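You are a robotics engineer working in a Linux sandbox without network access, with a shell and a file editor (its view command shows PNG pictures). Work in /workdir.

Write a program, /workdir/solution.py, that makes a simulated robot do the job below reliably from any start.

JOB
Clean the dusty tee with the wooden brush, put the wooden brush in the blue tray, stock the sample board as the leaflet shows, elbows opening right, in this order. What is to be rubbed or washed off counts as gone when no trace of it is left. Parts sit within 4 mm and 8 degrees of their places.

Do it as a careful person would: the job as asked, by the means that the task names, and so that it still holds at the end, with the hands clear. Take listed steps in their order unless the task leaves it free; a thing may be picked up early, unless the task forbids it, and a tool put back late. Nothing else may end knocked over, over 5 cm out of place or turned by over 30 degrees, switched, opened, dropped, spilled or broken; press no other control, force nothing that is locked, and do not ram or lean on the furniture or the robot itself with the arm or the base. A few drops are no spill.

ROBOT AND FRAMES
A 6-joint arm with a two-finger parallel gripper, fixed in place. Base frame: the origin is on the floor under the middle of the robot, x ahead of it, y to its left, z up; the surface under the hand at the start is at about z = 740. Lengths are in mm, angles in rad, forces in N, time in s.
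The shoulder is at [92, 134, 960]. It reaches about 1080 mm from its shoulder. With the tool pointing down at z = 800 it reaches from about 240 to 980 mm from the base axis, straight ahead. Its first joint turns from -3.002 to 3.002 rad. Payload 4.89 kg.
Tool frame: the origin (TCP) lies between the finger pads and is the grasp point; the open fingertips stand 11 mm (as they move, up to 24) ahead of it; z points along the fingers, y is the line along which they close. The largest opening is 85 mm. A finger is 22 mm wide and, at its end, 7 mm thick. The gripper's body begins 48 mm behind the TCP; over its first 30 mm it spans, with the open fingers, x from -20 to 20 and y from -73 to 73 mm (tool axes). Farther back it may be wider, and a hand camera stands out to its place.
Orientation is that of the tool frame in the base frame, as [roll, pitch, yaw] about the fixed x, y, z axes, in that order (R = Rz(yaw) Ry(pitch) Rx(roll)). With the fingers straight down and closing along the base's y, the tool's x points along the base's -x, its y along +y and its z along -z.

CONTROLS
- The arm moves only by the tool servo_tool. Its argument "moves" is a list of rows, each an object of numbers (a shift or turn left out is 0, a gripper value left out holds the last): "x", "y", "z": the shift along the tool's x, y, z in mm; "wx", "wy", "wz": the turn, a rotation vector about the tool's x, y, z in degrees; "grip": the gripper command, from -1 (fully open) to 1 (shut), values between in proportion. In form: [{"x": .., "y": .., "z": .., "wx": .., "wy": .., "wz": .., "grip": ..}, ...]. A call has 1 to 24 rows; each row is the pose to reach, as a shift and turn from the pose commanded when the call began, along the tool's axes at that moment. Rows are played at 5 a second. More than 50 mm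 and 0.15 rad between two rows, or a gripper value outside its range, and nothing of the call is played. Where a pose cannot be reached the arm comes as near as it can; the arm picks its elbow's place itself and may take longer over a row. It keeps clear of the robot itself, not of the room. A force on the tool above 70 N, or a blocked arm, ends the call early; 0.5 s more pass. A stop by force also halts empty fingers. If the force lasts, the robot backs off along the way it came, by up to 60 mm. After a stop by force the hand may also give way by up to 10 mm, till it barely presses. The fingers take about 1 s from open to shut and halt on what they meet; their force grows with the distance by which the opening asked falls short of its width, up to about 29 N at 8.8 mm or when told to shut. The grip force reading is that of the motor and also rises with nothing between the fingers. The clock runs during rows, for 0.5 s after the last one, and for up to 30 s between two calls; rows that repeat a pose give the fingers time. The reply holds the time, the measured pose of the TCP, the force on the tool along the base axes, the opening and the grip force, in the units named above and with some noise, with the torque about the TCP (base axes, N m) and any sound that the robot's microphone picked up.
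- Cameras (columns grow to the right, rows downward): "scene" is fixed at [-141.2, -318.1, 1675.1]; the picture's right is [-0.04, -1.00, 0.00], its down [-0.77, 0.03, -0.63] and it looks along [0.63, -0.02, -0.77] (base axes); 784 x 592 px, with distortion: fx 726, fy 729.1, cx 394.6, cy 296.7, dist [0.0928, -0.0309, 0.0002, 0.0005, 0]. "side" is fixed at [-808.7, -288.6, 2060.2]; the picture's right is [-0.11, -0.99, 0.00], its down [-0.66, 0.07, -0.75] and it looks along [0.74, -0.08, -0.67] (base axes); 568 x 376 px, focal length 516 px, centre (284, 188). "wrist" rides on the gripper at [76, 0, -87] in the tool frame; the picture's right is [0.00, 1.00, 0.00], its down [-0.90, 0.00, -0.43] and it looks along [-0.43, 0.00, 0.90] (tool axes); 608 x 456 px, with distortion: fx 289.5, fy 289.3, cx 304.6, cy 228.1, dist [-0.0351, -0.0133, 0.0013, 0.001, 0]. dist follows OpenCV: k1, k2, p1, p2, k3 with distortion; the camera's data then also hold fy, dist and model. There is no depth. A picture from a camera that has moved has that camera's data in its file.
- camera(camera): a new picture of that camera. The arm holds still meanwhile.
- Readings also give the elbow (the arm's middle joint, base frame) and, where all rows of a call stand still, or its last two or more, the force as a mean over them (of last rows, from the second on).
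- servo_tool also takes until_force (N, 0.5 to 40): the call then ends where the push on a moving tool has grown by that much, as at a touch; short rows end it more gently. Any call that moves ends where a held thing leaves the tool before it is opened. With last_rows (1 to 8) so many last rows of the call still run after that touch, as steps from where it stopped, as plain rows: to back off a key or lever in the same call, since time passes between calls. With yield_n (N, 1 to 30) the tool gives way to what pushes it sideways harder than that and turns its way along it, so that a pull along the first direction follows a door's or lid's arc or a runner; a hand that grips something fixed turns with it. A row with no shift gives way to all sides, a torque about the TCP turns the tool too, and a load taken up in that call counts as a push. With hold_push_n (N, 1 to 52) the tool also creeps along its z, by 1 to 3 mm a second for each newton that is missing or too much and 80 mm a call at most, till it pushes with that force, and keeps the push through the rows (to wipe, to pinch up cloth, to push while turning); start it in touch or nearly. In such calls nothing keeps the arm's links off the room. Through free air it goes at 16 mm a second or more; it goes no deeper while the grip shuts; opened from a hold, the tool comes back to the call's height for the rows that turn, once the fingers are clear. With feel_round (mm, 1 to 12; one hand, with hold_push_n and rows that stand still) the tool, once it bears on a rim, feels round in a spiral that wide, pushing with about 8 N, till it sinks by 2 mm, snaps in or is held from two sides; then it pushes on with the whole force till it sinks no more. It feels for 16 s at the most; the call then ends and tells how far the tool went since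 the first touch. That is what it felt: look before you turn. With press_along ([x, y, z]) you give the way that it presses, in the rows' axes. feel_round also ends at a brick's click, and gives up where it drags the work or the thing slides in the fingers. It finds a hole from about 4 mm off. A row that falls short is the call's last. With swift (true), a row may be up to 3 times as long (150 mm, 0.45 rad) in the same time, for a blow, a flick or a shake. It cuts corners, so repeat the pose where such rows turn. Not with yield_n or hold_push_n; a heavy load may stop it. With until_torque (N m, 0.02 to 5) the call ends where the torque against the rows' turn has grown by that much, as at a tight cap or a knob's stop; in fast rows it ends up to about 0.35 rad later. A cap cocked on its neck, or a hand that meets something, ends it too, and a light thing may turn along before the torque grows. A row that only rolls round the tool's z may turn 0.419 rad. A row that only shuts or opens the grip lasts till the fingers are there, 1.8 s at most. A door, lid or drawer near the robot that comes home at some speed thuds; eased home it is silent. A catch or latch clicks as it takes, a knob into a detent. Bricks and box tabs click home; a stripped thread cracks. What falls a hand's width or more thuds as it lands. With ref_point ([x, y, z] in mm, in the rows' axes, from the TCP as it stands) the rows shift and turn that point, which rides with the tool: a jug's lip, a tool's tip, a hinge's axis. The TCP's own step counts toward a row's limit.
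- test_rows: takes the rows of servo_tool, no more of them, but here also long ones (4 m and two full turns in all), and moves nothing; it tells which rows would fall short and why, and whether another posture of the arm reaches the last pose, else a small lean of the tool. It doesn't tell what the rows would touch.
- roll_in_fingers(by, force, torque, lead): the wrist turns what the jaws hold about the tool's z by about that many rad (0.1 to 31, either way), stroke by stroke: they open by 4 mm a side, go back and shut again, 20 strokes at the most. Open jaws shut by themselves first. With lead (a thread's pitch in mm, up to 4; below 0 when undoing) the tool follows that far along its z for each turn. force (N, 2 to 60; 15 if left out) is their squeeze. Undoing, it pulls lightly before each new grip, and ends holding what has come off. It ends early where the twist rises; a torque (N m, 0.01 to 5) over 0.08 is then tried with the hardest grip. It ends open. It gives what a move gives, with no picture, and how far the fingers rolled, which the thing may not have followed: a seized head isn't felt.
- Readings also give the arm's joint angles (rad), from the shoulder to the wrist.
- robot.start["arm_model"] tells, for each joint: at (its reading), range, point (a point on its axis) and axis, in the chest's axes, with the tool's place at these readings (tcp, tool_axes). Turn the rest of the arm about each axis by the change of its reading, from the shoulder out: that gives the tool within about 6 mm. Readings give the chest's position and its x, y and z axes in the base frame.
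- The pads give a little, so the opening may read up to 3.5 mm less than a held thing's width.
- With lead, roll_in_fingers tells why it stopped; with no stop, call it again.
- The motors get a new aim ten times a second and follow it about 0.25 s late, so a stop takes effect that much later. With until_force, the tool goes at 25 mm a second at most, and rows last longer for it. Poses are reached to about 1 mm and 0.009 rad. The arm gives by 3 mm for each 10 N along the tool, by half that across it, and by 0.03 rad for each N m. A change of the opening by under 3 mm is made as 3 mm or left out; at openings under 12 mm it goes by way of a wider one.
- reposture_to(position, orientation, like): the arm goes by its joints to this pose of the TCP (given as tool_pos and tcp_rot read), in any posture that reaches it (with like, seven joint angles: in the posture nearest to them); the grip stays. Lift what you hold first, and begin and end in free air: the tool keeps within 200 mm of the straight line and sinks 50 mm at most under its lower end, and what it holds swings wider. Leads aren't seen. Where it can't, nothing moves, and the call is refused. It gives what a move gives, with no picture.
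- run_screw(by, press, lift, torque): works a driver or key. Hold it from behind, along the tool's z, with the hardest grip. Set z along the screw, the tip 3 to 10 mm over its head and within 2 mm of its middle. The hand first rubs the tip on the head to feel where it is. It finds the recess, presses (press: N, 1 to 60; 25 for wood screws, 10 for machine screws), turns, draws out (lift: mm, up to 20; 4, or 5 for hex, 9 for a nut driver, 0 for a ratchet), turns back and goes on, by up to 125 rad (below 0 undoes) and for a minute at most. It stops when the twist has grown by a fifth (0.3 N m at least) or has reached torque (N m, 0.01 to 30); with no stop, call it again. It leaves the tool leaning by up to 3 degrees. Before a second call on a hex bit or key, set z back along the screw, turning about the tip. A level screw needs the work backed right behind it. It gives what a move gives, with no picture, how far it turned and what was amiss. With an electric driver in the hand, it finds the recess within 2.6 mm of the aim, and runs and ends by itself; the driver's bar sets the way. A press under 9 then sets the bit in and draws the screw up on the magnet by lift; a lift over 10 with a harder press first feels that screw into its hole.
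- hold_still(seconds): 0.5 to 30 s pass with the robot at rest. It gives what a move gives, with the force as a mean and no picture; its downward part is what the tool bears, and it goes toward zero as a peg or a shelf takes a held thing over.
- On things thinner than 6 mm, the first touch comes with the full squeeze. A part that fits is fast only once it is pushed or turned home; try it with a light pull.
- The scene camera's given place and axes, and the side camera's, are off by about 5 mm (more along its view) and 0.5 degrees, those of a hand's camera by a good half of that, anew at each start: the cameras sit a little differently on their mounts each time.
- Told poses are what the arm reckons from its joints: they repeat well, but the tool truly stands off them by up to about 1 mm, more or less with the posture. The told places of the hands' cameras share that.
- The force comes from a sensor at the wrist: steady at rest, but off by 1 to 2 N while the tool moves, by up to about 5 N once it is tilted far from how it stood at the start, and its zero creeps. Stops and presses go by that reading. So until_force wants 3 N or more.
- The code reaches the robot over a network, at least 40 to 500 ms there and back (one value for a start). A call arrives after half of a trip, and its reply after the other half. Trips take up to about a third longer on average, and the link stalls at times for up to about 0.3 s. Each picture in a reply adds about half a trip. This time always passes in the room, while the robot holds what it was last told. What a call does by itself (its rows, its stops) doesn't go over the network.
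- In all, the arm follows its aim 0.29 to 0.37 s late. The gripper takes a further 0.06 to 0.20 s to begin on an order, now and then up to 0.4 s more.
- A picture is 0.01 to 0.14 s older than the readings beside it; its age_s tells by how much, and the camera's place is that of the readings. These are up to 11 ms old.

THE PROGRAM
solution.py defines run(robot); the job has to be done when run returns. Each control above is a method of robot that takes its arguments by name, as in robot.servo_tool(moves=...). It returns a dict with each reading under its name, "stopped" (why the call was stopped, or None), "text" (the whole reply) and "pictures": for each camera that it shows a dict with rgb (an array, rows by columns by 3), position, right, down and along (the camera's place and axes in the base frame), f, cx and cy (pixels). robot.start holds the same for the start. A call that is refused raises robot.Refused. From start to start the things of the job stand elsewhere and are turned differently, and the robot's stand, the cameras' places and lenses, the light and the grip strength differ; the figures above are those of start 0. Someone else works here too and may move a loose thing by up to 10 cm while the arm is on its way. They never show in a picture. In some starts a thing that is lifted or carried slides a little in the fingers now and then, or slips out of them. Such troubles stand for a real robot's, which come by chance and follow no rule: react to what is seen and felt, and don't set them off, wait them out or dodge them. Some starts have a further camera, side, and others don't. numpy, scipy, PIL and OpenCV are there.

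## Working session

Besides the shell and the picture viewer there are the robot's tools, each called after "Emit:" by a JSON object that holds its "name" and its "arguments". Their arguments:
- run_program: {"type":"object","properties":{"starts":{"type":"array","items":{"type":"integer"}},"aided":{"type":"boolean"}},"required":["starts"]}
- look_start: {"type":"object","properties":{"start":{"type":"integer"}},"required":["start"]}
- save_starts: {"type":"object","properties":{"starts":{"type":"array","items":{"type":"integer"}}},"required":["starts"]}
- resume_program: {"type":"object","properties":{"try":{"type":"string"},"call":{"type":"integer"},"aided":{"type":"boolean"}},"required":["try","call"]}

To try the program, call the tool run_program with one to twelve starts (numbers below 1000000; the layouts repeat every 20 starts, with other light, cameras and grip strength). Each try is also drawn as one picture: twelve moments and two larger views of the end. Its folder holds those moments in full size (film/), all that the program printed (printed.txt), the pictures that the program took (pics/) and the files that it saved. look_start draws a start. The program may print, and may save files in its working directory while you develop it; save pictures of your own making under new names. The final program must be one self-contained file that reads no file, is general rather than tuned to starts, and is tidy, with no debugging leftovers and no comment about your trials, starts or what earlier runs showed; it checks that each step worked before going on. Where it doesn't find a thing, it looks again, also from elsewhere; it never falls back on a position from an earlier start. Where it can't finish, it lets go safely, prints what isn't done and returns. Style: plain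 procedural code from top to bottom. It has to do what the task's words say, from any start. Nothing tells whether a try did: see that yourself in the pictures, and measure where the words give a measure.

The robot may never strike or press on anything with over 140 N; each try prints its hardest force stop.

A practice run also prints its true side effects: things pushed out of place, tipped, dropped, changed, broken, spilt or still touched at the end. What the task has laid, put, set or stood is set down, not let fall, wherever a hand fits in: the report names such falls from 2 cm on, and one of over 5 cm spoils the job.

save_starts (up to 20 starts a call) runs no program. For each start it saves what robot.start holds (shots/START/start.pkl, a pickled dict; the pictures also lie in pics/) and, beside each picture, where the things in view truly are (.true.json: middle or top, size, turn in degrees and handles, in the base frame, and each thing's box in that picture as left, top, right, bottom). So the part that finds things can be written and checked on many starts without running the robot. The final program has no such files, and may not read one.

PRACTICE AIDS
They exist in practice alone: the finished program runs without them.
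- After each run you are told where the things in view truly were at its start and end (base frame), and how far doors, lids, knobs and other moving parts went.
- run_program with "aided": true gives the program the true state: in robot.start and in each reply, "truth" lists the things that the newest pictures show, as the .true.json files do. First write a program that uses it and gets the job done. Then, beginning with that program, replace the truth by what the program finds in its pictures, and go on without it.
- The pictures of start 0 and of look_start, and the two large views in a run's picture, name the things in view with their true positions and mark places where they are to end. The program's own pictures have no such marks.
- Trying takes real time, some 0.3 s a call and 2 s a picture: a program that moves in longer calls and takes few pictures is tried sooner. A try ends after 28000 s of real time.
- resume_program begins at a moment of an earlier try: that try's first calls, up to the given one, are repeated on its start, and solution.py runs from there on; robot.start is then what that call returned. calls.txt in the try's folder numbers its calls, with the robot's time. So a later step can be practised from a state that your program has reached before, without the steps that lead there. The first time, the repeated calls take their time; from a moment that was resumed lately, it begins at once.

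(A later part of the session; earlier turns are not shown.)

```bash
cd /workdir && cat src/c_vision.py src/d_clear.py
```

```text
# ---------------------------------------------------------------- pictures

NEUTRAL = ("grey", "plain", "not green", None)

# How strongly a fit is kept from shifting along x, y, z and from turning about them.
FREE = (0.02,) * 6
LEVEL = (0.02, 0.02, 1e6, 1e6, 1e6, 0.02)
PIVOT = (1e6, 1e6, 1e6, 1e6, 1e6, 0.02)


def take_in(picture, on_hand):
    lens = np.array([[picture["f"], 0, picture["cx"]], [0, picture.get("fy", picture["f"]), picture["cy"]], [0, 0, 1]])
    rgb = cv2.undistort(picture["rgb"].astype(np.float32), lens, np.array(picture.get("dist", [0.0] * 5)))
    view = {"lens": lens, "rgb": cv2.GaussianBlur(rgb, (0, 0), 0.7), "on hand": on_hand, "masks": {},
            "frame": pose(picture["position"], picture["along"], np.array(picture["right"]))}
    view["clear"] = np.zeros(rgb.shape[:2], np.uint8)
    view["clear"][3:-3, 3:-3] = 1
    for box in hand_boxes(hand["width"])[:9] if on_hand else []:
        grown = box + 2 * np.sign(box - box.mean(0))
        paint(view["clear"], project(view, apply(hand["pose"], grown)), 0)
    return view


def camera_of(view):
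    return view["frame"] @ hand["camera error"] if view["on hand"] else view["frame"]


def project(view, points):
    camera = camera_of(view)
    rays = (points - camera[:3, 3]) @ camera[:3, :3] @ view["lens"].T
    return rays[..., :2] / np.maximum(rays[..., 2:], 5)


def sample(image, pixels, order=1):
    return map_coordinates(image, [pixels[..., 1], pixels[..., 0]], order=order)


def paint(canvas, pixels, value):
    cv2.fillConvexPoly(canvas, cv2.convexHull(np.round(pixels * 8).astype(np.int32)), value, shift=3)


def mask(view, colour):
    if colour.startswith("not "):
        return 1 - mask(view, colour[4:])
    if colour not in view["masks"]:
        rgb = view["rgb"] / hand["white"] * 200 + 5
        red, blue = np.log(rgb[..., 0] / rgb[..., 1]), np.log(rgb[..., 2] / rgb[..., 1])
        cool = (red - blue < 0.17) & (blue < 0.3)
        found = {"green": np.maximum(red, blue) < -0.15, "blue": blue - red > 0.6, "light": rgb[..., 1] > 125,
                 "plain": cool & (red + blue > -0.2),
                 "grey": cool & (red + blue > np.where(rgb[..., 1] > 125, -0.2, -0.5)),
                 "yellow": (blue < -0.2) & (red > -0.06) & (red < -0.36 * blue)}[colour]
        view["masks"][colour] = cv2.morphologyEx(found.astype(np.uint8), cv2.MORPH_OPEN, np.ones((3, 3)))
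    return view["masks"][colour]


def distance_map(view, colour):
    """How far each pixel lies outside the patches of a colour; inside them it is negative."""
    inside = mask(view, colour)
    away = [cv2.distanceTransform(m, cv2.DIST_L2, cv2.DIST_MASK_PRECISE) for m in (1 - inside, inside)]
    return cv2.GaussianBlur(np.clip(away[0] - away[1] + inside - 0.5, -40, 40), (0, 0), 0.8)


def silhouette(pieces, frame, view):
    canvas = np.zeros_like(view["clear"])
    for piece in pieces:
        paint(canvas, project(view, apply(frame, piece)), 1)
    return canvas


def usable(view, name, colour):
    """The pixels that neither the hand nor a like-coloured other thing takes up."""
    taken = np.zeros_like(view["clear"])
    for other, frame in world.items():
        for shade, pieces in SHAPES[other].items():
            if other != name and (shade == colour or colour in NEUTRAL and shade in NEUTRAL):
                taken |= silhouette(pieces, frame, view) & (mask(view, "light") if shade == "not green" else 1)
    return view["clear"] & (1 - cv2.dilate(taken, np.ones((5, 5))))


def outline(pieces, frame, view, allowed, lowest=0):
    """The points of some pieces that lie on their joint outline in a view, within the allowed pixels."""
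    points = []
    for piece in pieces:
        order = cv2.convexHull(project(view, apply(frame, piece)).astype(np.float32), returnPoints=False).ravel()
        corners = piece[np.r_[order, order[0]]]
        way = np.r_[0, np.cumsum(norm(np.diff(corners, axis=0), axis=1))]
        points.append(np.stack([np.interp(np.arange(1, way[-1], 2.5), way, c) for c in corners.T], -1))
    points = np.vstack(points)
    rim = allowed & (1 - cv2.erode(silhouette(pieces, frame, view), np.ones((3, 3))))
    placed = apply(frame, points)
    return points[(sample(rim, project(view, placed), 0) > 0) & (placed[:, 2] > lowest)]


def fit(name, frame, views, stiffness=FREE, calibrate=False):
    """Fits a thing's outline to the views, and with calibrate the hand camera's place too.

    Returns the pose, the share of the outline that matches and how much outline was in view.
    A part that pivots on a peg mirrors the green board, so its foot is left out and its edge may be less exact.
    """
    lowest, tolerance = (TABLE + BOARD_THICKNESS + 24, 2.5) if stiffness == PIVOT else (0, 1.5)
    layers = [(view, pieces, usable(view, name, colour), distance_map(view, colour), index)
              for index, (colour, pieces) in enumerate(SHAPES[name].items()) if colour for view in views]
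    stiffness = np.r_[stiffness, [3.0] * 3, [3.0] * 6 * calibrate]
    state, error = np.zeros(len(stiffness)), hand["camera error"]

    def placed(state):
        if calibrate:
            hand["camera error"] = error @ motion(state[9:12], state[12:] / 400)
        return shifted(motion(state[:3], state[3:6] / 50) @ shifted(frame, -frame[:3, 3]), frame[:3, 3])

    def misfit(state):
        now = placed(state)
        return np.concatenate([sample(distance, project(view, apply(now, points))) - state[6 + index]
                               for (view, _, _, distance, index), points in zip(layers, marks)])

    for scale in (6, 6, 5, 4, 3, 2, 2, 1.5, 1, 1, 0.7, 0.7):
        marks = [outline(pieces, placed(state), view, allowed, lowest) for view, pieces, allowed, *_ in layers]
        errors = misfit(state)
        slopes = np.stack([misfit(state + 0.1 * step) - errors for step in np.eye(len(state))], 1) * 10
        weighted = slopes / (1 + (errors / scale) ** 2)[:, None]
        hold = stiffness * scale ** 2
        hold[6:9] *= scale ** 3
        state -= np.linalg.solve(weighted.T @ slopes + np.diag(hold), weighted.T @ errors + hold * state)
    errors = misfit(state)
    return placed(state), (np.abs(errors) < tolerance).sum() / max(len(errors), 1), len(errors)


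def search(name, views, centre, half, cell):
    """Slides and turns a thing's footprint over a level square. Returns the poses that match best."""
    steps = np.arange(-half, half, cell)
    height = RESTING[name][2, 3] + {"tray": 10, "brush": 16}.get(name, 0)
    grid = np.stack(np.meshgrid(steps + centre[0], steps + centre[1], [height]), -1)[:, :, 0]
    layers = []
    for colour, pieces in SHAPES[name].items():
        if colour:
            votes, count = np.zeros((2, *grid.shape[:2]))
            for view in views:
                pixels = project(view, grid).astype(np.float32)
                weight = cv2.remap(usable(view, name, colour), pixels, None, cv2.INTER_NEAREST)
                weight = weight * unit(view["frame"][:3, 3] - grid)[..., 2] ** 6
                votes += weight * cv2.remap(2 * mask(view, colour).astype(np.float32) - 1, pixels, None, cv2.INTER_LINEAR)
                count += weight
            low = [piece for piece in pieces if piece[:, 2].max() < 60]
            layers.append(((votes / np.maximum(count, 0.04)).astype(np.float32), low))
    size = max(norm(piece, axis=1).max() for _, pieces in layers for piece in pieces)
    middle = int(size / cell) + 5
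    turns = [spun(RESTING[name], yaw) for yaw in np.arange(0, 360, min(12, 180 * cell / size))]
    best, best_turn = np.full(grid.shape[:2], -1.0), np.zeros(grid.shape[:2], int)
    for index, turned in enumerate(turns):
        scores = 0
        for votes, pieces in layers:
            inside = np.zeros((2 * middle + 1,) * 2, np.uint8)
            for piece in pieces:
                paint(inside, apply(turned, piece)[:, :2] / cell + middle, 1)
            around = cv2.dilate(inside, np.ones((7, 7))) - inside
            weights = inside / inside.sum() - around / around.sum()
            scores = scores + cv2.filter2D(votes, -1, weights, borderType=cv2.BORDER_CONSTANT)
        best_turn[scores > best], best = index, np.maximum(best, scores)
    found = []
    for _ in range(4):
        peak = np.unravel_index(best.argmax(), best.shape)
        found.append(shifted(turns[best_turn[peak]], grid[peak] * [1, 1, 0] + UP * 16 * (name == "brush")))
        best[norm(grid - grid[peak], axis=-1) < 35] = -2
    return found


# ---------------------------------------------------------------- keeping clear

@lru_cache(None)
def hand_points(width):
    points = []
    for index, box in enumerate(hand_boxes(width)):
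        low, high = box.min(0), box.max(0)
        counts = np.ceil((high - low) / (8 if index < 4 else 16)).astype(int) + 1
        grid = block(*map(np.linspace, low, high, counts))
        points.append(grid[((grid == low) | (grid == high)).any(1)])
    return np.vstack(points)


def points_of(name, frame):
    return apply(frame, np.vstack(sum(SHAPES[name].values(), [])))


def peg_foot(name):
    return apply(world["board"], np.r_[PARTS[name][3], 0][None])[0]


def floor_gap(points):
    """How far points stay from the table and the board."""
    local = apply(inv(world["board"]), points)
    off_board = np.maximum((np.abs(local[:, :2]) - BOARD_HALF).max(1), local[:, 2])
    return min(points[:, 2].min() - TABLE, off_board.min())


def gap(points, skip=None, covered=None):
    """How far points stay from the pegs and the things, but for the load, one more thing and a covered peg."""
    gaps, skip = [], ("board", skip, hand["load"] and hand["load"]["name"])
    for name, (_, radius, _, _) in PARTS.items():
        foot = peg_foot(name)
        if covered is None or norm((covered - foot)[:2]) > 5:
            beside = norm((points - foot)[:, :2], axis=1) - 0.8 * radius
            gaps.append(np.maximum(beside, points[:, 2] - foot[2] - PEG_HEIGHT).min())
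    for name, frame in world.items():
        if name not in skip and norm(points[0] - frame[:3, 3]) < (600 if name == "leaflet" else 330):
            local = apply(inv(frame), points)[:, None]
            gaps.append(np.maximum(SOLIDS[name][:, 0] - local, local - SOLIDS[name][:, 1]).max(-1).min())
    return min(gaps)


def clearance(tool, width, skip=None, covered=None):
    """How far the hand and wrist stay from things; minus infinity if the pose is not to be had."""
    points = apply(tool, hand_points(round(width)))
    if not reachable(tool) or floor_gap(points) < 1:
        return -np.inf
    centre, across, fifth = wrist_axes(tool[:3, 3], tool[:3, 2])
    joints = centre + np.array([0 * fifth, fifth * hand["knee"], fifth * hand["knee"] - across * hand["offset"]])
    return min(gap(points, skip, covered), min(gap(joints, skip), floor_gap(joints)) - 70)


def room_for(tool):
    """How far the hand and its load would stay from things."""
    room, load = clearance(tool, hand["width"]), hand["load"]
    if load:
        points = points_of(load["name"], tool @ inv(load["grasp"]))
        room = min(room, gap(points), floor_gap(points))
    return room


def travel(goal):
    """Goes up, over and down to a pose, on the lowest way that is free for the hand and its load."""
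    start = hand["pose"]
    for height in (860, 900, 950, 1010, 1080):
        for pull in (0, 80):
            up, down = [shifted(end, UP * max(0, height - end[2, 3]) - outward(end[:3, 3]) * pull) for end in (start, goal)]
            rise, over, sink = straight(start, up), swing(up, down), straight(down, goal)
            legs = (over, 20), (rise, min(15, room_for(start)) - 4), (sink, min(15, room_for(goal)) - 4)
            if all(room_for(tool) >= room for poses, room in legs for tool in poses):
                if not play(rise + over + sink):
                    raise Trouble("the arm was stopped on its way")
                return
    raise Trouble("no free way for the arm")
```

```bash
cd /workdir && cat src/e_find.py
```

```text
# ---------------------------------------------------------------- finding things

SPINS = (0, 30, -30, 60, -60, 90, -90, 135, -135, 180)
LOOSE = ("tray", "brush", "large tee", "large elbow", "dusty tee", "small elbow", "coupler")


def snapshot():
    if hand["load"]:
        world[hand["load"]["name"]] = hand["pose"] @ inv(hand["load"]["grasp"])
    return take_in(hand["robot"].camera(camera="wrist")["pictures"]["wrist"], True)


def look(target, offset, side=None):
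    """Takes a picture of a point from about this far off, with the camera on that side of the hand."""
    if hand["width"] < OPEN - 3:
        jaws(OPEN)
    out = outward(target)
    for nearer in range(0, 400, 20):
        for higher in (0, 40, 80):
            eye = target + offset - out * nearer + UP * higher
            tool = pose(eye, target - eye, -out if side is None else side) @ motion(0 * UP, Y * np.radians(10))
            tool = shifted(tool, -tool[:3, :3] @ hand["eye"])
            if clearance(tool, OPEN) > 25:
                with suppress(Trouble):
                    travel(tool)
                    return snapshot()
    raise Trouble("no place to look from")


def look_closely(name):
    centre = world[name][:3, 3]
    out = outward(centre)
    height = 190 if name in PARTS else 270
    return [look(centre, UP * height + offset) for offset in (np.cross(UP, out) * 85, -out * 90, np.cross(out, UP) * 85)]


def look_around(spread=1.0):
    """Pictures of the table on both sides of the board and in front of it."""
    places = np.array([[-330, -20, 0], [-330, -190, 0], [-100, -200, 0], [120, -200, 0], [330, -170, 0], [330, -20, 0]])
    return [look(place, UP * 380) for place in apply(world["board"], places * spread)]


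def on_leg(name, foot, leg):
    """A part standing at a point with this leg down, and its other legs along the board."""
    return pose(foot + UP * PARTS[name][2], UP, world["board"][:3, 0]) @ inv(pose(0 * UP, -leg, X if leg[2] else -UP))


def upright(frame, axis):
    """The frame tipped so that this axis of it points straight up or down."""
    now = frame[:3, :3] @ axis
    turn = np.cross(now, UP * np.sign(now[2]))
    tipped = motion(0 * UP, unit(turn + 1e-12) * np.arcsin(min(norm(turn), 1))) @ frame
    tipped[:3, 3] = frame[:3, 3]
    return tipped


def peg_under(name, frame):
    """The foot of the peg that a part stands on, or None."""
    kind, _, arm, _ = PARTS[name]
    for foot in map(peg_foot, PARTS):
        off = frame[:3, 3] - foot - UP * arm
        if norm(off[:2]) < 4.5 and abs(off[2]) < 3.2 and min(angle(frame[:3, :3] @ leg, -UP) for leg in LEGS[kind]) < 12:
            return foot
    return None


def on_peg(name, frame):
    return name in PARTS and peg_under(name, frame) is not None


def seated(name, frame):
    """The pose of a part that stands near this pose, fully down on its peg."""
    standing = upright(frame, np.eye(3)[np.abs(frame[2, :3]).argmax()])
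    standing[:3, 3] = peg_under(name, frame) + UP * PARTS[name][2]
    return standing


def settle(name, frame, views):
    """Fits a thing once more, exactly on the level or the peg that it seems to rest on."""
    if on_peg(name, frame):
        return fit(name, seated(name, frame), views, PIVOT)[0]
    lying = upright(frame, RESTING[name][2, :3])
    for support in (0, BOARD_THICKNESS, BOARD_THICKNESS + PEG_HEIGHT) if name in PARTS else (BOARD_THICKNESS + PEG_HEIGHT,):
        lying[2, 3] = RESTING[name][2, 3] + support
        distance, tilt = apart(lying, frame)
        if distance < 4 and tilt < (12 if name in PARTS else 7):
            return fit(name, lying, views, LEVEL)[0]
    return frame


def recognise(name, guesses, views):
    """Notes the thing at the first guess from which its outline can be fitted."""
    for guess in guesses:
        frame, share, count = fit(name, guess, views, LEVEL if name in ("tray", "leaflet") else FREE)
        resting = name == "leaflet" or -6 < floor_gap(points_of(name, frame)) < 30
        if share > (0.7 if name in PARTS else 0.6) and count > 100 and resting:
            world[name] = settle(name, frame, views)
            return True
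    return False


def confirm_on_peg(name, views):
    """Notes how a part has turned, if the views show it still seated on its peg."""
    before, fits = seated(name, world[name]), []
    for spin in SPINS:
        frame, share, count = fit(name, spun(before, spin), views, PIVOT)
        if share > (0.55 if len(views) == 1 else 0.68) and count > 25 + 10 * len(views[1:3]):
            fits.append((share - abs(spin) / 2000, frame))
            if share > 0.85:
                break
    if fits:
        frame = max(fits, key=lambda entry: entry[0])[1]
        world[name] = min(frame, frame @ TWINS[PARTS[name][0]], key=lambda twin: apart(twin, before)[1])
    return bool(fits)


def confirm(name, views):
    if name not in world:
        return False
    guesses = [spun(world[name], spin) for spin in (SPINS if name in PARTS else [0])]
    return on_peg(name, world[name]) and confirm_on_peg(name, views) or recognise(name, guesses, views)


def find_on_pegs(name, views):
    """Looks for a part on those pegs whose white tops are hidden by nothing that is known."""
    taken = [peg_under(other, world[other]) for other in PARTS if other in world and on_peg(other, world[other])]
    for foot in map(peg_foot, PARTS):
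        tops = [(view, project(view, foot[None] + UP * PEG_HEIGHT)) for view in views]
        white = [sample(mask(view, "light"), top, 0) for view, top in tops if sample(view["clear"], top, 0)]
        if 2 * np.sum(white) < len(white) and all(norm(foot - other) > 5 for other in taken):
            for leg in LEGS[PARTS[name][0]][:2]:
                world[name] = on_leg(name, foot, leg)
                if confirm_on_peg(name, views):
                    return True
                del world[name]
    return False


def find(name, views):
    """Looks for a thing everywhere: on the pegs, lying, or standing on a socket."""
    if name in PARTS and find_on_pegs(name, views):
        return
    guesses = search(name, views, world["board"][:3, 3], 700, 5 if name == "tray" else 3)
    if not recognise(name, guesses, views) and name in PARTS:
        spot = guesses[0][:3, 3] * [1, 1, 0] + UP * (TABLE + BOARD_THICKNESS / 2)
        stances = [on_leg(name, spot, leg) for leg in LEGS[PARTS[name][0]][:2]]
        recognise(name, [spun(stance, spin) for stance in stances for spin in SPINS], views)


def take_stock(views, names):
    """Brings these things up to date, and forgets those that the views do not show."""
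    missing = [name for name in names if not confirm(name, views)]
    for name in missing:
        world.pop(name, None)
    for name in missing:
        find(name, views)


def has_gone(name, views):
    frame, share, count = fit(name, world[name], views, LEVEL)
    return count > 100 and (share < 0.4 or apart(frame, world[name])[0] > 12)


def locate(name):
    """Measures a thing from close by. If it or a neighbour is not where it was, the table is searched again."""
    for attempt, spread in enumerate((1.0, 0.6, 1.35, None)):
        views = look_closely(name) if name in world else []
        others = [other for other in LOOSE if other != name and not (other in world and on_peg(other, world[other]))]
        if confirm(name, views):
            near = [other for other in others if other in world and apart(world[other], world[name])[0] < 160]
            if attempt or not any(has_gone(other, views) for other in near):
                return
        if spread:
            take_stock(views + look_around(spread), others + [name])
    raise Trouble(f"the {name} is not to be found")


def find_board(views):
    """Finds the board in the given views, or else in pictures from a sweep of the arm."""
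    for sweep in range(3):
        for guess in search("board", views, 400 * X, 1000, 6)[:2]:
            world["board"] = guess
            views = [look(guess[:3, 3], UP * 400)]
            for better in search("board", views, guess[:3, 3], 300, 4)[:2]:
                world["board"], share, count = fit("board", better, views, LEVEL)
                if share > 0.6 and count > 400:
                    return
        views = [look(level(bearing) * (550 + 150 * sweep) + UP * TABLE, UP * 450) for bearing in range(-90, 91, 30)]
    raise Trouble("the board is not to be found")


def balance_colours(views):
    """Takes the board's labels and pegs for white."""
    colours = np.vstack([view["rgb"][silhouette(SHAPES["board"]["not green"], world["board"], view) & view["clear"] > 0]
                         for view in views])
    colours = colours[(colours.max(1) > 110) & (colours.max(1) < 245)]
    hand["white"] = np.median(colours / colours[:, 1:2], 0) * np.percentile(colours[:, 1], 70)
    for view in views:
        view["masks"].clear()


def find_leaflet(views):
    board = world["board"]
    for spread in (0.6, 1.35, None):
        guesses = search("leaflet", views, board[:3, 3] + board[:3, 1] * 170, 260, 3)
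        if recognise("leaflet", [guess if guess[:3, 1] @ board[:3, 1] > 0 else spun(guess, 180) for guess in guesses], views):
            return
        if spread:
            views = views + look_around(spread)
    raise Trouble("the leaflet is not to be found")


def survey(start):
    """Finds everything, and measures how the hand camera really sits."""
    find_board([take_in(picture, name == "wrist") for name, picture in start["pictures"].items()])
    views = look_around()
    world["board"] = fit("board", world["board"], views, LEVEL)[0]
    balance_colours(views)
    find_leaflet(views)
    right, back, _, centre = world["board"][:3].T
    for offset, side in ((-back * 30, -back), (right * 110 - back * 40, right), (-right * 110 - back * 40, -right),
                         (-back * 130, -back)):
        views.append(look(centre, UP * 230 + offset, side))
    world["board"] = fit("board", world["board"], views, LEVEL, calibrate=True)[0]
    balance_colours(views)
    take_stock(views, LOOSE)
    hand["table"] = np.array([frame[:3, 3] for frame in world.values()])
```

```bash
cd /workdir && cat src/f_handle.py
```

```text
# ---------------------------------------------------------------- picking up and putting down

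SLACK = 13.0    # how much wider than a thing the jaws open
RUN_UP = 55.0   # how far behind a grasp the hand sets out
LIFT = 35.0     # how far a thing goes straight up and down
ANY_HEADING = range(0, 360, 15)


def both_ways(cost, tip, along, side, width):
    """A grasp with the fingertips at a point, once with the camera on either side."""
    return [(cost, pose(tip - along * fingertip(width), along, way * side), width) for way in (1, -1)]


@lru_cache(None)
def grasps(name):
    """The ways to hold a thing: a cost, the tool's pose in the thing's frame and the width between the pads."""
    found = []
    if name == "brush":
        for cost, x, width in ((0, 37, 40), (1.5, -35, 17.5), (3, -55, 19.5), (7, -22, 15)):
            rolls = (0, -15, 15, -30, 30) if x < 0 else (0, -10, 10)
            for pitch, roll, depth in block((0, -20, 20, -35, 35), rolls, (4, 7, 11, 15) if x < 0 else (4, 7, 11)):
                turn = Rotation.from_euler("yx", [pitch, roll], degrees=True)
                tip = X * x + turn.apply(-UP) * (depth - 6 * abs(np.sin(np.radians(pitch))))
                shallow = max(0, 13 - depth - 4 * (x > 0)) ** 2 / 14
                found += both_ways(cost + abs(roll) / 10 + shallow, tip, turn.apply(-UP), turn.apply(X), width)
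        return found
    kind, radius, _, _ = PARTS[name]
    for leg in LEGS[kind]:  # across a leg, leaning along it and clear of the leg next to it
        for normal in (Y, -Y):
            for lean in np.radians((-45, -35, -20, 0, 20, 30, 35, 40, 45)):
                sin, cos = np.sin(lean), np.cos(lean)
                depth = 2 if lean > 0.5 else min(8, radius - 2.5 - 11 * abs(sin))
                out = (radius + 13 + depth * sin) / cos if lean > 0 else radius + 2 + 11 * cos
                tip = leg * (4 * sin if kind == "coupler" else out) - normal * depth
                found += both_ways(1, tip, leg * sin - normal * cos, leg * cos + normal * sin, 2 * radius)
    middle = (X - UP) * 0.3 * radius * (kind == "elbow")
    for turn in np.radians(np.arange(0, 360, 22.5)):  # on the flat sides
        along = X * np.sin(turn) - UP * np.cos(turn)
        found += both_ways(0, middle + along * 10, along, np.cross(Y, along), 2 * radius)
    return found


def awkwardness(name, tool, width, frame):
    """The cost of what lies close by, where the hand takes or leaves a thing at this frame."""
    room = np.inf
    for place, opening in ((tool, width), (tool, width + SLACK), (backed(tool, 25), width + SLACK),
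                           (backed(tool, RUN_UP), OPEN), (shifted(tool, UP * LIFT), width)):
        room = min(room, clearance(place, opening, name, frame[:3, 3]))
        if room < -2:
            return np.inf
    return max(0, 7 - room) ** 2 / 2


def tilt_cost(tool):
    return (angle(tool[:3, 2], -UP) / 25) ** 2


def plan_put(name, grasp, width, goals, limit=np.inf):
    """The best of the goals for a thing in this grasp: the cost, the goal and the tool's pose."""
    options, best = [], None
    for goal, tool in zip(goals, goals @ grasp):
        if reachable(tool):
            rise = max(0, 1.5 - floor_gap(apply(tool, hand_points(round(width)))))
            if rise < 8:
                options.append((tilt_cost(tool) + rise / 2 + abs(roll_of(tool)) / 3, goal, shifted(tool, UP * rise)))
    for cost, goal, tool in sorted(options, key=lambda option: option[0]):
        if cost < limit:
            cost += awkwardness(name, tool, width, goal)
            if cost < limit:
                limit, best = cost, (cost, goal, tool)
    return best


def plan(name, frame, goals, failed=(), limit=45):
    """The best grasp and its width for bringing a thing from a frame to one of the goals, or None."""
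    options, best = [], None
    for cost, grasp, width in grasps(name):
        tool = frame @ grasp
        if reachable(tool):
            cost += 8 * sum(apart(tool, other)[0] < 10 for other in failed)
            options.append((cost + tilt_cost(tool) + abs(roll_of(tool)) / 3, grasp, width))
    for cost, grasp, width in sorted(options, key=lambda option: option[0]):
        if cost < limit:
            cost += awkwardness(name, frame @ grasp, width, frame)
            put = cost < limit and plan_put(name, grasp, width, goals, limit - cost)
            if put:
                limit, best = cost + put[0], (grasp, width)
    return best


def pick(name, grasp, width):
    tool = world[name] @ grasp
    travel(backed(tool, RUN_UP))
    frame, share, _ = fit(name, world[name], [snapshot()], LEVEL)
    distance, turn = apart(frame, world[name])
    if share < 0.4 or distance > 6 or turn > 15:
        raise Trouble(f"the {name} has moved")
    jaws(width + SLACK)
    feel(tool, 3, 5)
    reached = inv(world[name]) @ hand["pose"]
    if min(max(apart(reached, other)) for other in [grasp] + [entry[1] for entry in grasps(name)]) > 3:
        raise Trouble(f"the fingers met something beside the {name}")
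    if not width - 6 < jaws(0) < width + 4:
        raise Trouble(f"the {name} is not properly in the jaws")
    hand["load"] = {"name": name, "grasp": inv(world[name]) @ hand["pose"], "width": hand["width"]}
    hand["taken from"] = world[name]


def held():
    return hand["load"]["name"], hand["load"]["grasp"], hand["load"]["width"]


def back_off():
    """Opens the jaws a little and draws the hand back, as far as the arm can."""
    hand["load"] = None
    jaws(hand["width"] + SLACK + 2)
    if hand["pose"][2, 3] < TABLE + 130:
        with suppress(Trouble):
            move(backed(hand["pose"], RUN_UP), step=15)


def release():
    name, grasp, _ = held()
    world[name] = hand["pose"] @ inv(grasp)
    back_off()


def slide_on(tool):
    """Lowers a part over a peg, feeling for the peg if the socket's rim lands on it. Returns the way that is left."""
    if feel(shifted(tool, -UP * 2), 1.5, 5) > 12:
        down = (-UP @ hand["pose"][:3, :3]).tolist()
        note(hand["robot"].servo_tool(moves=[{}] * 3, hold_push_n=8, feel_round=6, press_along=down))
    return hand["pose"][2, 3] - tool[2, 3]


def turn_on_peg(tool):
    """Turns the held part about the peg that it stands on, and presses it home."""
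    inside = inv(hand["load"]["grasp"])[:3, 3]
    pivot = apply(hand["pose"], inside[None])[0]
    if not play([shifted(step, pivot - apply(step, inside[None])[0]) for step in swing(hand["pose"], tool)], until_force=15):
        raise Trouble("the part does not turn on its peg")
    feel(shifted(hand["pose"], -UP * 5), 1, 3)


def allow_for_droop(sag):
    """Corrects the grasp of a brush whose long end hangs this much lower than was thought."""
    grasp = hand["load"]["grasp"]
    pivot = X * apply(grasp, UP[None] * fingertip(hand["width"]))[0, 0]
    hand["load"]["grasp"] = shifted(motion(0 * UP, Y * np.sign(pivot[0]) * sag / 125) @ shifted(grasp, -pivot), pivot)


def put(goals):
    """Brings the held thing to the handiest of some goals and lets go of it."""
    for attempt in range(3):
        name, grasp, width = held()
        best = plan_put(name, grasp, width, goals)
        if not best:
            raise Trouble(f"no way to put the {name} down")
        _, goal, tool = best
        there = apart(hand["pose"] @ inv(grasp), goal)[0] < 4
        if there and on_peg(name, goal) and max(tilt_cost(tool), tilt_cost(hand["pose"])) < 0.05:
            turn_on_peg(tool)
            return release()
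        lift()
        travel(shifted(tool, UP * LIFT))
        left = slide_on(tool) if on_peg(name, goal) else feel(shifted(tool, -UP * 2), 2, 3)
        if left < 12:
            return release()
        if name != "brush" or attempt == 2:
            raise Trouble(f"something is in the way of the {name}")
        allow_for_droop(left - 2)


def lift():
    height = max(0, min(LIFT, TABLE + 140 - hand["pose"][2, 3]))
    move(shifted(hand["pose"], UP * height), step=12)


def free_spots(name):
    """Poses for laying a thing down where the table is known to be and has the most room."""
    corners = cv2.convexHull(hand["table"][:, :2].astype(np.float32))
    low, high = corners.min(0)[0], corners.max(0)[0]
    spots = [spot for spot in block(np.arange(low[0], high[0], 15), np.arange(low[1], high[1], 15), [TABLE + 10])
             if cv2.pointPolygonTest(corners, tuple(spot[:2]), False) >= 0 and norm(spot[:2]) < 830]
    beside_board = lambda spot: (np.abs(apply(inv(world["board"]), spot[None])[0, :2]) - BOARD_HALF).max()
    spot = max(spots, key=lambda spot: min(gap(spot[None], name), beside_board(spot))) * [1, 1, 0]
    flips = [np.eye(4)] + [motion(0 * UP, UP * np.pi)] * (name in PARTS)
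    return np.array([shifted(spun(RESTING[name], yaw), spot) @ flip for yaw in range(0, 360, 30) for flip in flips])


def let_go():
    """After trouble: puts what is held back where it came from, or else on the table, and backs away."""
    load = hand["load"]
    if load and jaws(0) > 4:
        load["width"] = hand["width"]
        for goals in (hand["taken from"][None], free_spots(load["name"])):
            with suppress(Trouble):
                if jaws(0) > 4:
                    return put(goals)
        with suppress(Trouble):
            if jaws(0) > 4:
                feel(shifted(hand["pose"], UP * (TABLE - hand["pose"][2, 3])), 3, 4)
    back_off()


def among(name, goals, distance, degrees):
    return any(off < distance and turn < degrees for off, turn in (apart(world[name], goal) for goal in goals))


def bring(name, goals, arrived, halfway=()):
    """Moves a thing until it has arrived, and returns whether it had to. goals() gives the poses that will do.

    If none can be had with one grasp, the thing goes by a halfway pose or by a free spot on the table.
    """
    failed, trouble = [], None
    for attempt in range(12):
        locate(name)
        if arrived():
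            return attempt > 0
        frame, targets = world[name], goals()
        way = plan(name, frame, targets, failed, 25)
        if not way and len(halfway) and not among(name, halfway, 4, 12):
            targets = halfway
            way = plan(name, frame, targets, failed)
        if not way:
            targets = goals()
            way = plan(name, frame, targets, failed, 70)
        if not way:
            onward = halfway if len(halfway) else targets
            targets = np.array([spot for spot in free_spots(name) if plan(name, spot, onward, limit=25)]).reshape(-1, 4, 4)
            way = plan(name, frame, targets, failed, 120)
        if not way:
            raise Trouble(f"no way to take hold of the {name}")
        try:
            pick(name, *way)
            put(targets)
        except Trouble as error:
            trouble = error
            failed.append(frame @ way[0])
            let_go()
    raise Trouble(f"the {name} does not get to its place ({trouble})")


def standing(name, peg, leg, headings):
    """A part's poses on a peg with this leg down, in each of its two like ways, at these headings from the board's."""
    frame, twins = on_leg(name, peg_foot(peg), leg), (np.eye(4), TWINS[PARTS[name][0]])
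    return np.array([spun(frame, turn) @ twin for turn in headings for twin in twins]).reshape(-1, 4, 4)


def stand(name, peg, leg, headings, tolerance):
    goals = standing(name, peg, leg, headings)
    return bring(name, lambda: goals, lambda: among(name, goals, 1, tolerance), standing(name, peg, leg, ANY_HEADING))
```

```bash
cd /workdir && cat src/g_clean.py src/h_run.py
```

```text
# ---------------------------------------------------------------- brushing

TEE, HOLDER = "dusty tee", "small elbow"    # the tee is brushed on the peg of the part that is stocked last
BRUSH_TIP = 99.0
FERRULE_WIDTH = 40.0
FERRULE_GRASP = pose(X * 24.6 + UP * 8.3, X - UP, X + UP)


def parking_cost(place):
    """How badly the brush lies here for being taken by the ferrule and for keeping out of the tee's way."""
    points = points_of("brush", place)
    if gap(points + UP * 8, "brush") < 3:
        return np.inf
    aloof = norm((points - peg_foot(HOLDER))[:, :2], axis=1).min()
    return awkwardness("brush", place @ FERRULE_GRASP, FERRULE_WIDTH, place) + (max(0, 130 - aloof) / 15) ** 2


def parking_places():
    """The best poses of the brush across two free pegs."""
    feet = [peg_foot(name) for name in PARTS if name != HOLDER]
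    places = [pose(head - unit(head - tail) * 37 + UP * (PEG_HEIGHT + 6), UP, head - tail)
              for head in feet for tail in feet if 80 < norm(head - tail) < 120]
    places = [place for place in places if parking_cost(place) < 30]
    places.sort(key=lambda place: parking_cost(place) + abs(roll_of(place @ FERRULE_GRASP)))
    return np.array(places[:2]).reshape(-1, 4, 4)


def parked():
    frame = upward(world["brush"])
    lies_level = abs(frame[2, 3] - TABLE - BOARD_THICKNESS - PEG_HEIGHT - 6) < 1 and angle(frame[:3, 2], UP) < 1
    return lies_level and parking_cost(frame) < 45


def upward(frame):
    """The brush is alike on both faces: its frame with z on the upper one."""
    return pose(frame[:3, 3], frame[:3, 2] * frame[2, 2], frame[:3, 0])


def brushing(tip, toward, lean):
    """The tool's pose with the brush's tip at a point, and the brush leaning down from a level direction."""
    cos, sin = np.cos(np.radians(lean)), np.sin(np.radians(lean))
    along = toward * cos - UP * sin
    return pose(tip - along * BRUSH_TIP, UP * cos + toward * sin, along) @ FERRULE_GRASP


def in_socket(tee, leg, depth, drop, lean, aside=0):
    """The brush's tip so deep in a socket, so far below its axis and so far aside."""
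    axis = tee[:3, :3] @ leg
    return brushing(tee[:3, 3] + axis * (PARTS[TEE][2] - depth) - UP * drop + np.cross(UP, axis) * aside, -axis, lean)


def on_side(tee, side, height, off, aside=0):
    """The brush hanging down one flat side of the tee, its tip so high above and so far off the middle."""
    away = tee[:3, :3] @ side
    return brushing(tee[:3, 3] + UP * height + away * off + tee[:3, 0] * aside, -away, 75)


def lookout(way):
    """A pose from which the camera sees a socket or a side of the tee, past the brush."""
    tee = world[TEE]
    out = tee[:3, :3] @ way
    for elevation, turn, _ in block((45, 55, 65, 75), (0, 20, -20, 40, -40), [0]):
        sight = -level(heading(out) + turn) * np.cos(np.radians(elevation)) - UP * np.sin(np.radians(elevation))
        tool = pose(tee[:3, 3] + out * (10 if way[1] else PARTS[TEE][2]) - sight * 205, sight, UP)
        tool = tool @ motion(0 * UP, Y * np.radians(2.5))
        tool = shifted(tool, -tool[:3, :3] @ hand["eye"])
        if min(room_for(shifted(tool, UP * rise)) for rise in (0, 60)) > 15:
            return tool
    raise Trouble("no place to look at the tee from")


def brushing_room(tee, ways):
    tools = []
    for way in ways:
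        tools += ([on_side(tee, way, 30, 45), on_side(tee, way, -25, 5)] if way[1] else
                  [in_socket(tee, way, -25, -10, 40), in_socket(tee, way, 26, 15, 30)])
    return min(clearance(tool, FERRULE_WIDTH, "brush") - 40 * (abs(roll_of(tool)) > 2.7) for tool in tools)


def shade_of(way, view):
    """How light a side or the wall of a socket is, against the board. Dust makes it lighter."""
    _, radius, arm, _ = PARTS[TEE]
    if way[1]:
        points = [leg * out + way * radius for leg in LEGS["tee"] for out in range(16, 36)]
    else:
        below = -UP @ world[TEE][:3, :3]
        points = [way * out + Rotation.from_rotvec(way * turn).apply(below) * 0.79 * radius
                  for out in arm - np.arange(2, 10) for turn in np.linspace(-0.9, 0.9, 20)]
    shade = np.median(sample(view["rgb"][..., 0], project(view, apply(world[TEE], np.array(points)))))
    return shade / np.median(view["rgb"][..., 1][mask(view, "green") > 0])


def brush_marks(view):
    """Where along the held brush's nominal axis the picture shows the ferrule's middle and the bristles' tips."""
    along = np.arange(15, 125, 0.25)
    strip = project(view, apply(world["brush"], block(along, range(-8, 9, 2), [6]))).reshape(len(along), -1, 2)
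    red, _, blue = [sample(view["rgb"][..., k], strip).mean(1) / hand["white"][k] for k in range(3)]
    colourless = along[(blue > 0.78 * red) & (along < 75)]
    if not 60 < len(colourless) < 140:
        raise Trouble("the brush is not held by its ferrule")
    return np.median(colourless), 80 + sample(mask(view, "yellow"), strip[along > 80], 0).mean(1).sum() / 4


def inspect(spot):
    """Takes a picture from a lookout, and checks that the tee stands and the brush sits as they should."""
    travel(spot)
    view = snapshot()
    if not confirm_on_peg(TEE, [view]) or apart(world[TEE], hand["stood"])[1] > 25:
        raise Trouble("the tee has moved on its peg")
    ferrule, tips = brush_marks(view)
    if abs(ferrule - hand["load"].setdefault("ferrule", ferrule)) > 2.5 or tips - ferrule > 65.5:
        raise Trouble("the brush has slid or drooped in the fingers")
    return view


def brush_socket(leg, attempt):
    """Eases the bristles into a socket, bears them on its wall and works them to and fro."""
    aside, entry = (4.5, -4.5, 3, -3)[attempt % 4], (0, 3, -3)[attempt // 2 % 3]
    tool = lambda depth, drop, lean=30: in_socket(world[TEE], leg, depth, drop, lean, aside)
    travel(tool(-25, -10, 40))
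    move(tool(-8, entry, 40), step=20)
    strokes = 0
    if feel(tool(12, entry, 40), 1.6, 3) < 4:
        move(tool(12, 15), step=4)
        deepest = 24 - feel(tool(26, 15), 1.6, 3)
        while strokes < 8 and deepest > 17:
            if play([tool(depth, 15) for depth in (deepest - 16, deepest) * 2], until_force=6):
                strokes += 2
            else:
                deepest -= 1.5
        move(tool(8, 1), step=15)
    move(tool(-14, 1), tool(-25, -10), step=15)
    if strokes < 8:
        raise Trouble("the bristles do not get into a socket")


def brush_side(side, attempt):
    """Strokes one flat side of the tee up and down. The bristles keep it facing the way it was stood."""
    tool = lambda height, off, aside=0: on_side(hand["stood"], side, height, off, aside)
    travel(tool(30, 45))
    move(tool(-25, 30), step=20)
    move(tool(-25, 5.5), step=5)
    if not play([tool(height, 5.5, (0, 7, -7)[attempt % 3]) for height in (-12.5, 0, -12.5, -25) * 6]):
        raise Trouble("the brush caught on the tee")
    move(tool(-25, 30), tool(30, 45), step=20)


def dust_off(job):
    """Brushes a socket or a side for a set number of rounds, and twice as long unless it has turned darker."""
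    way = job["way"]
    brush, enough = (brush_side, 4) if way[1] else (brush_socket, 3)
    spot = lookout(way)
    while True:
        shade = shade_of(way, inspect(spot))
        if job["rounds"] >= (enough if shade < 0.88 * job.setdefault("dusty", shade) else 2 * enough):
            return
        job["tries"] += 1
        brush(way, job["tries"] - 1)
        job["rounds"] += 1


def brush_tee(down, ways):
    """Stands the tee on this leg, brushes the sockets and sides that face these ways and lays the brush back.

    After any trouble the brush is taken anew. A tee that has been moved may have swapped ends, and is begun again.
    """
    rooms = {turn: min(brushing_room(standing(TEE, HOLDER, down, [turn + off])[0], ways) for off in (-8, 8))
             for turn in ANY_HEADING}
    jobs = None
    for _ in range(20):
        bring("brush", parking_places, parked)
        stand(TEE, HOLDER, down, [turn for turn in rooms if rooms[turn] >= min(15, max(rooms.values()))], 8)
        if jobs is None or apart(world[TEE], hand["stood"])[1] > 25:
            jobs = [{"way": way, "rounds": 0, "tries": 0} for way in ways]
        hand["stood"], world["brush"] = world[TEE], upward(world["brush"])
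        try:
            pick("brush", FERRULE_GRASP, FERRULE_WIDTH)
            lift()
            while jobs:
                dust_off(jobs[0])
                jobs.pop(0)
            return put(hand["taken from"][None])
        except Trouble as error:
            trouble = error
            let_go()
            if not jobs:
                return
    raise trouble


def clean_tee():
    brush_tee(X, [-UP])
    brush_tee(-UP, [Y, -Y, X, -X])


# ---------------------------------------------------------------- the job

def tray_places():
    return np.array([spun(world["tray"] @ pose([along, 0, 12]), turn) for along in (0, -12, 12) for turn in (0, 180)])


def in_tray():
    points = points_of("brush", inv(world["tray"]) @ world["brush"])
    return (np.abs(points[:, :2]).max(0) < [130, 50]).all() and world["brush"][2, 3] < TABLE + 15


def stow_brush():
    locate("tray")
    return bring("brush", tray_places, in_tray)


def make_room():
    """Turns the tee side-on to the peg behind it, out of the hand's way."""
    behind = np.subtract(PARTS["large elbow"][3], PARTS[HOLDER][3])
    stand(TEE, HOLDER, -UP, [heading(behind) - 90], 6)


def stock(name, tolerance):
    """Stands a part on its own peg. Returns whether it had to be moved."""
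    return stand(name, name, -UP, *((ANY_HEADING, 12) if name == "coupler" else ([0], tolerance)))


def stock_board():
    make_room()
    for name in PARTS:
        stock(name, 3.5)


def check_all():
    """Looks everything over, and puts right what has been disturbed, until nothing is left to do."""
    for _ in range(4):
        if not any([stow_brush()] + [stock(name, 5.5) for name in PARTS]):
            return
    raise Trouble("things do not stay in their places")


def run(robot):
    hand.update({"robot": robot, "load": None, "white": np.full(3, 200.0), "camera error": np.eye(4)})
    note(robot.start)
    measure_arm(robot.start)
    hand["eye"] = apply(inv(hand["pose"]), np.array([robot.start["pictures"]["wrist"]["position"]]))[0]
    to_do = [("cleaning the tee", clean_tee), ("putting the brush in the tray", stow_brush),
             ("stocking the board", stock_board), ("the last check", check_all)]
    try:
        survey(robot.start)
        while to_do:
            to_do[0][1]()
            to_do.pop(0)
        print("Done: the tee is brushed, the brush is in the tray and the board is stocked.")
    except (Trouble, robot.Refused) as error:
        print(f"Not done: {', '.join(step for step, _ in to_do)} ({error}).")
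        with suppress(Trouble, robot.Refused):
            let_go()
    with suppress(Trouble, robot.Refused):
        move(shifted(hand["pose"], UP * max(0, TABLE + 250 - hand["pose"][2, 3])))
```

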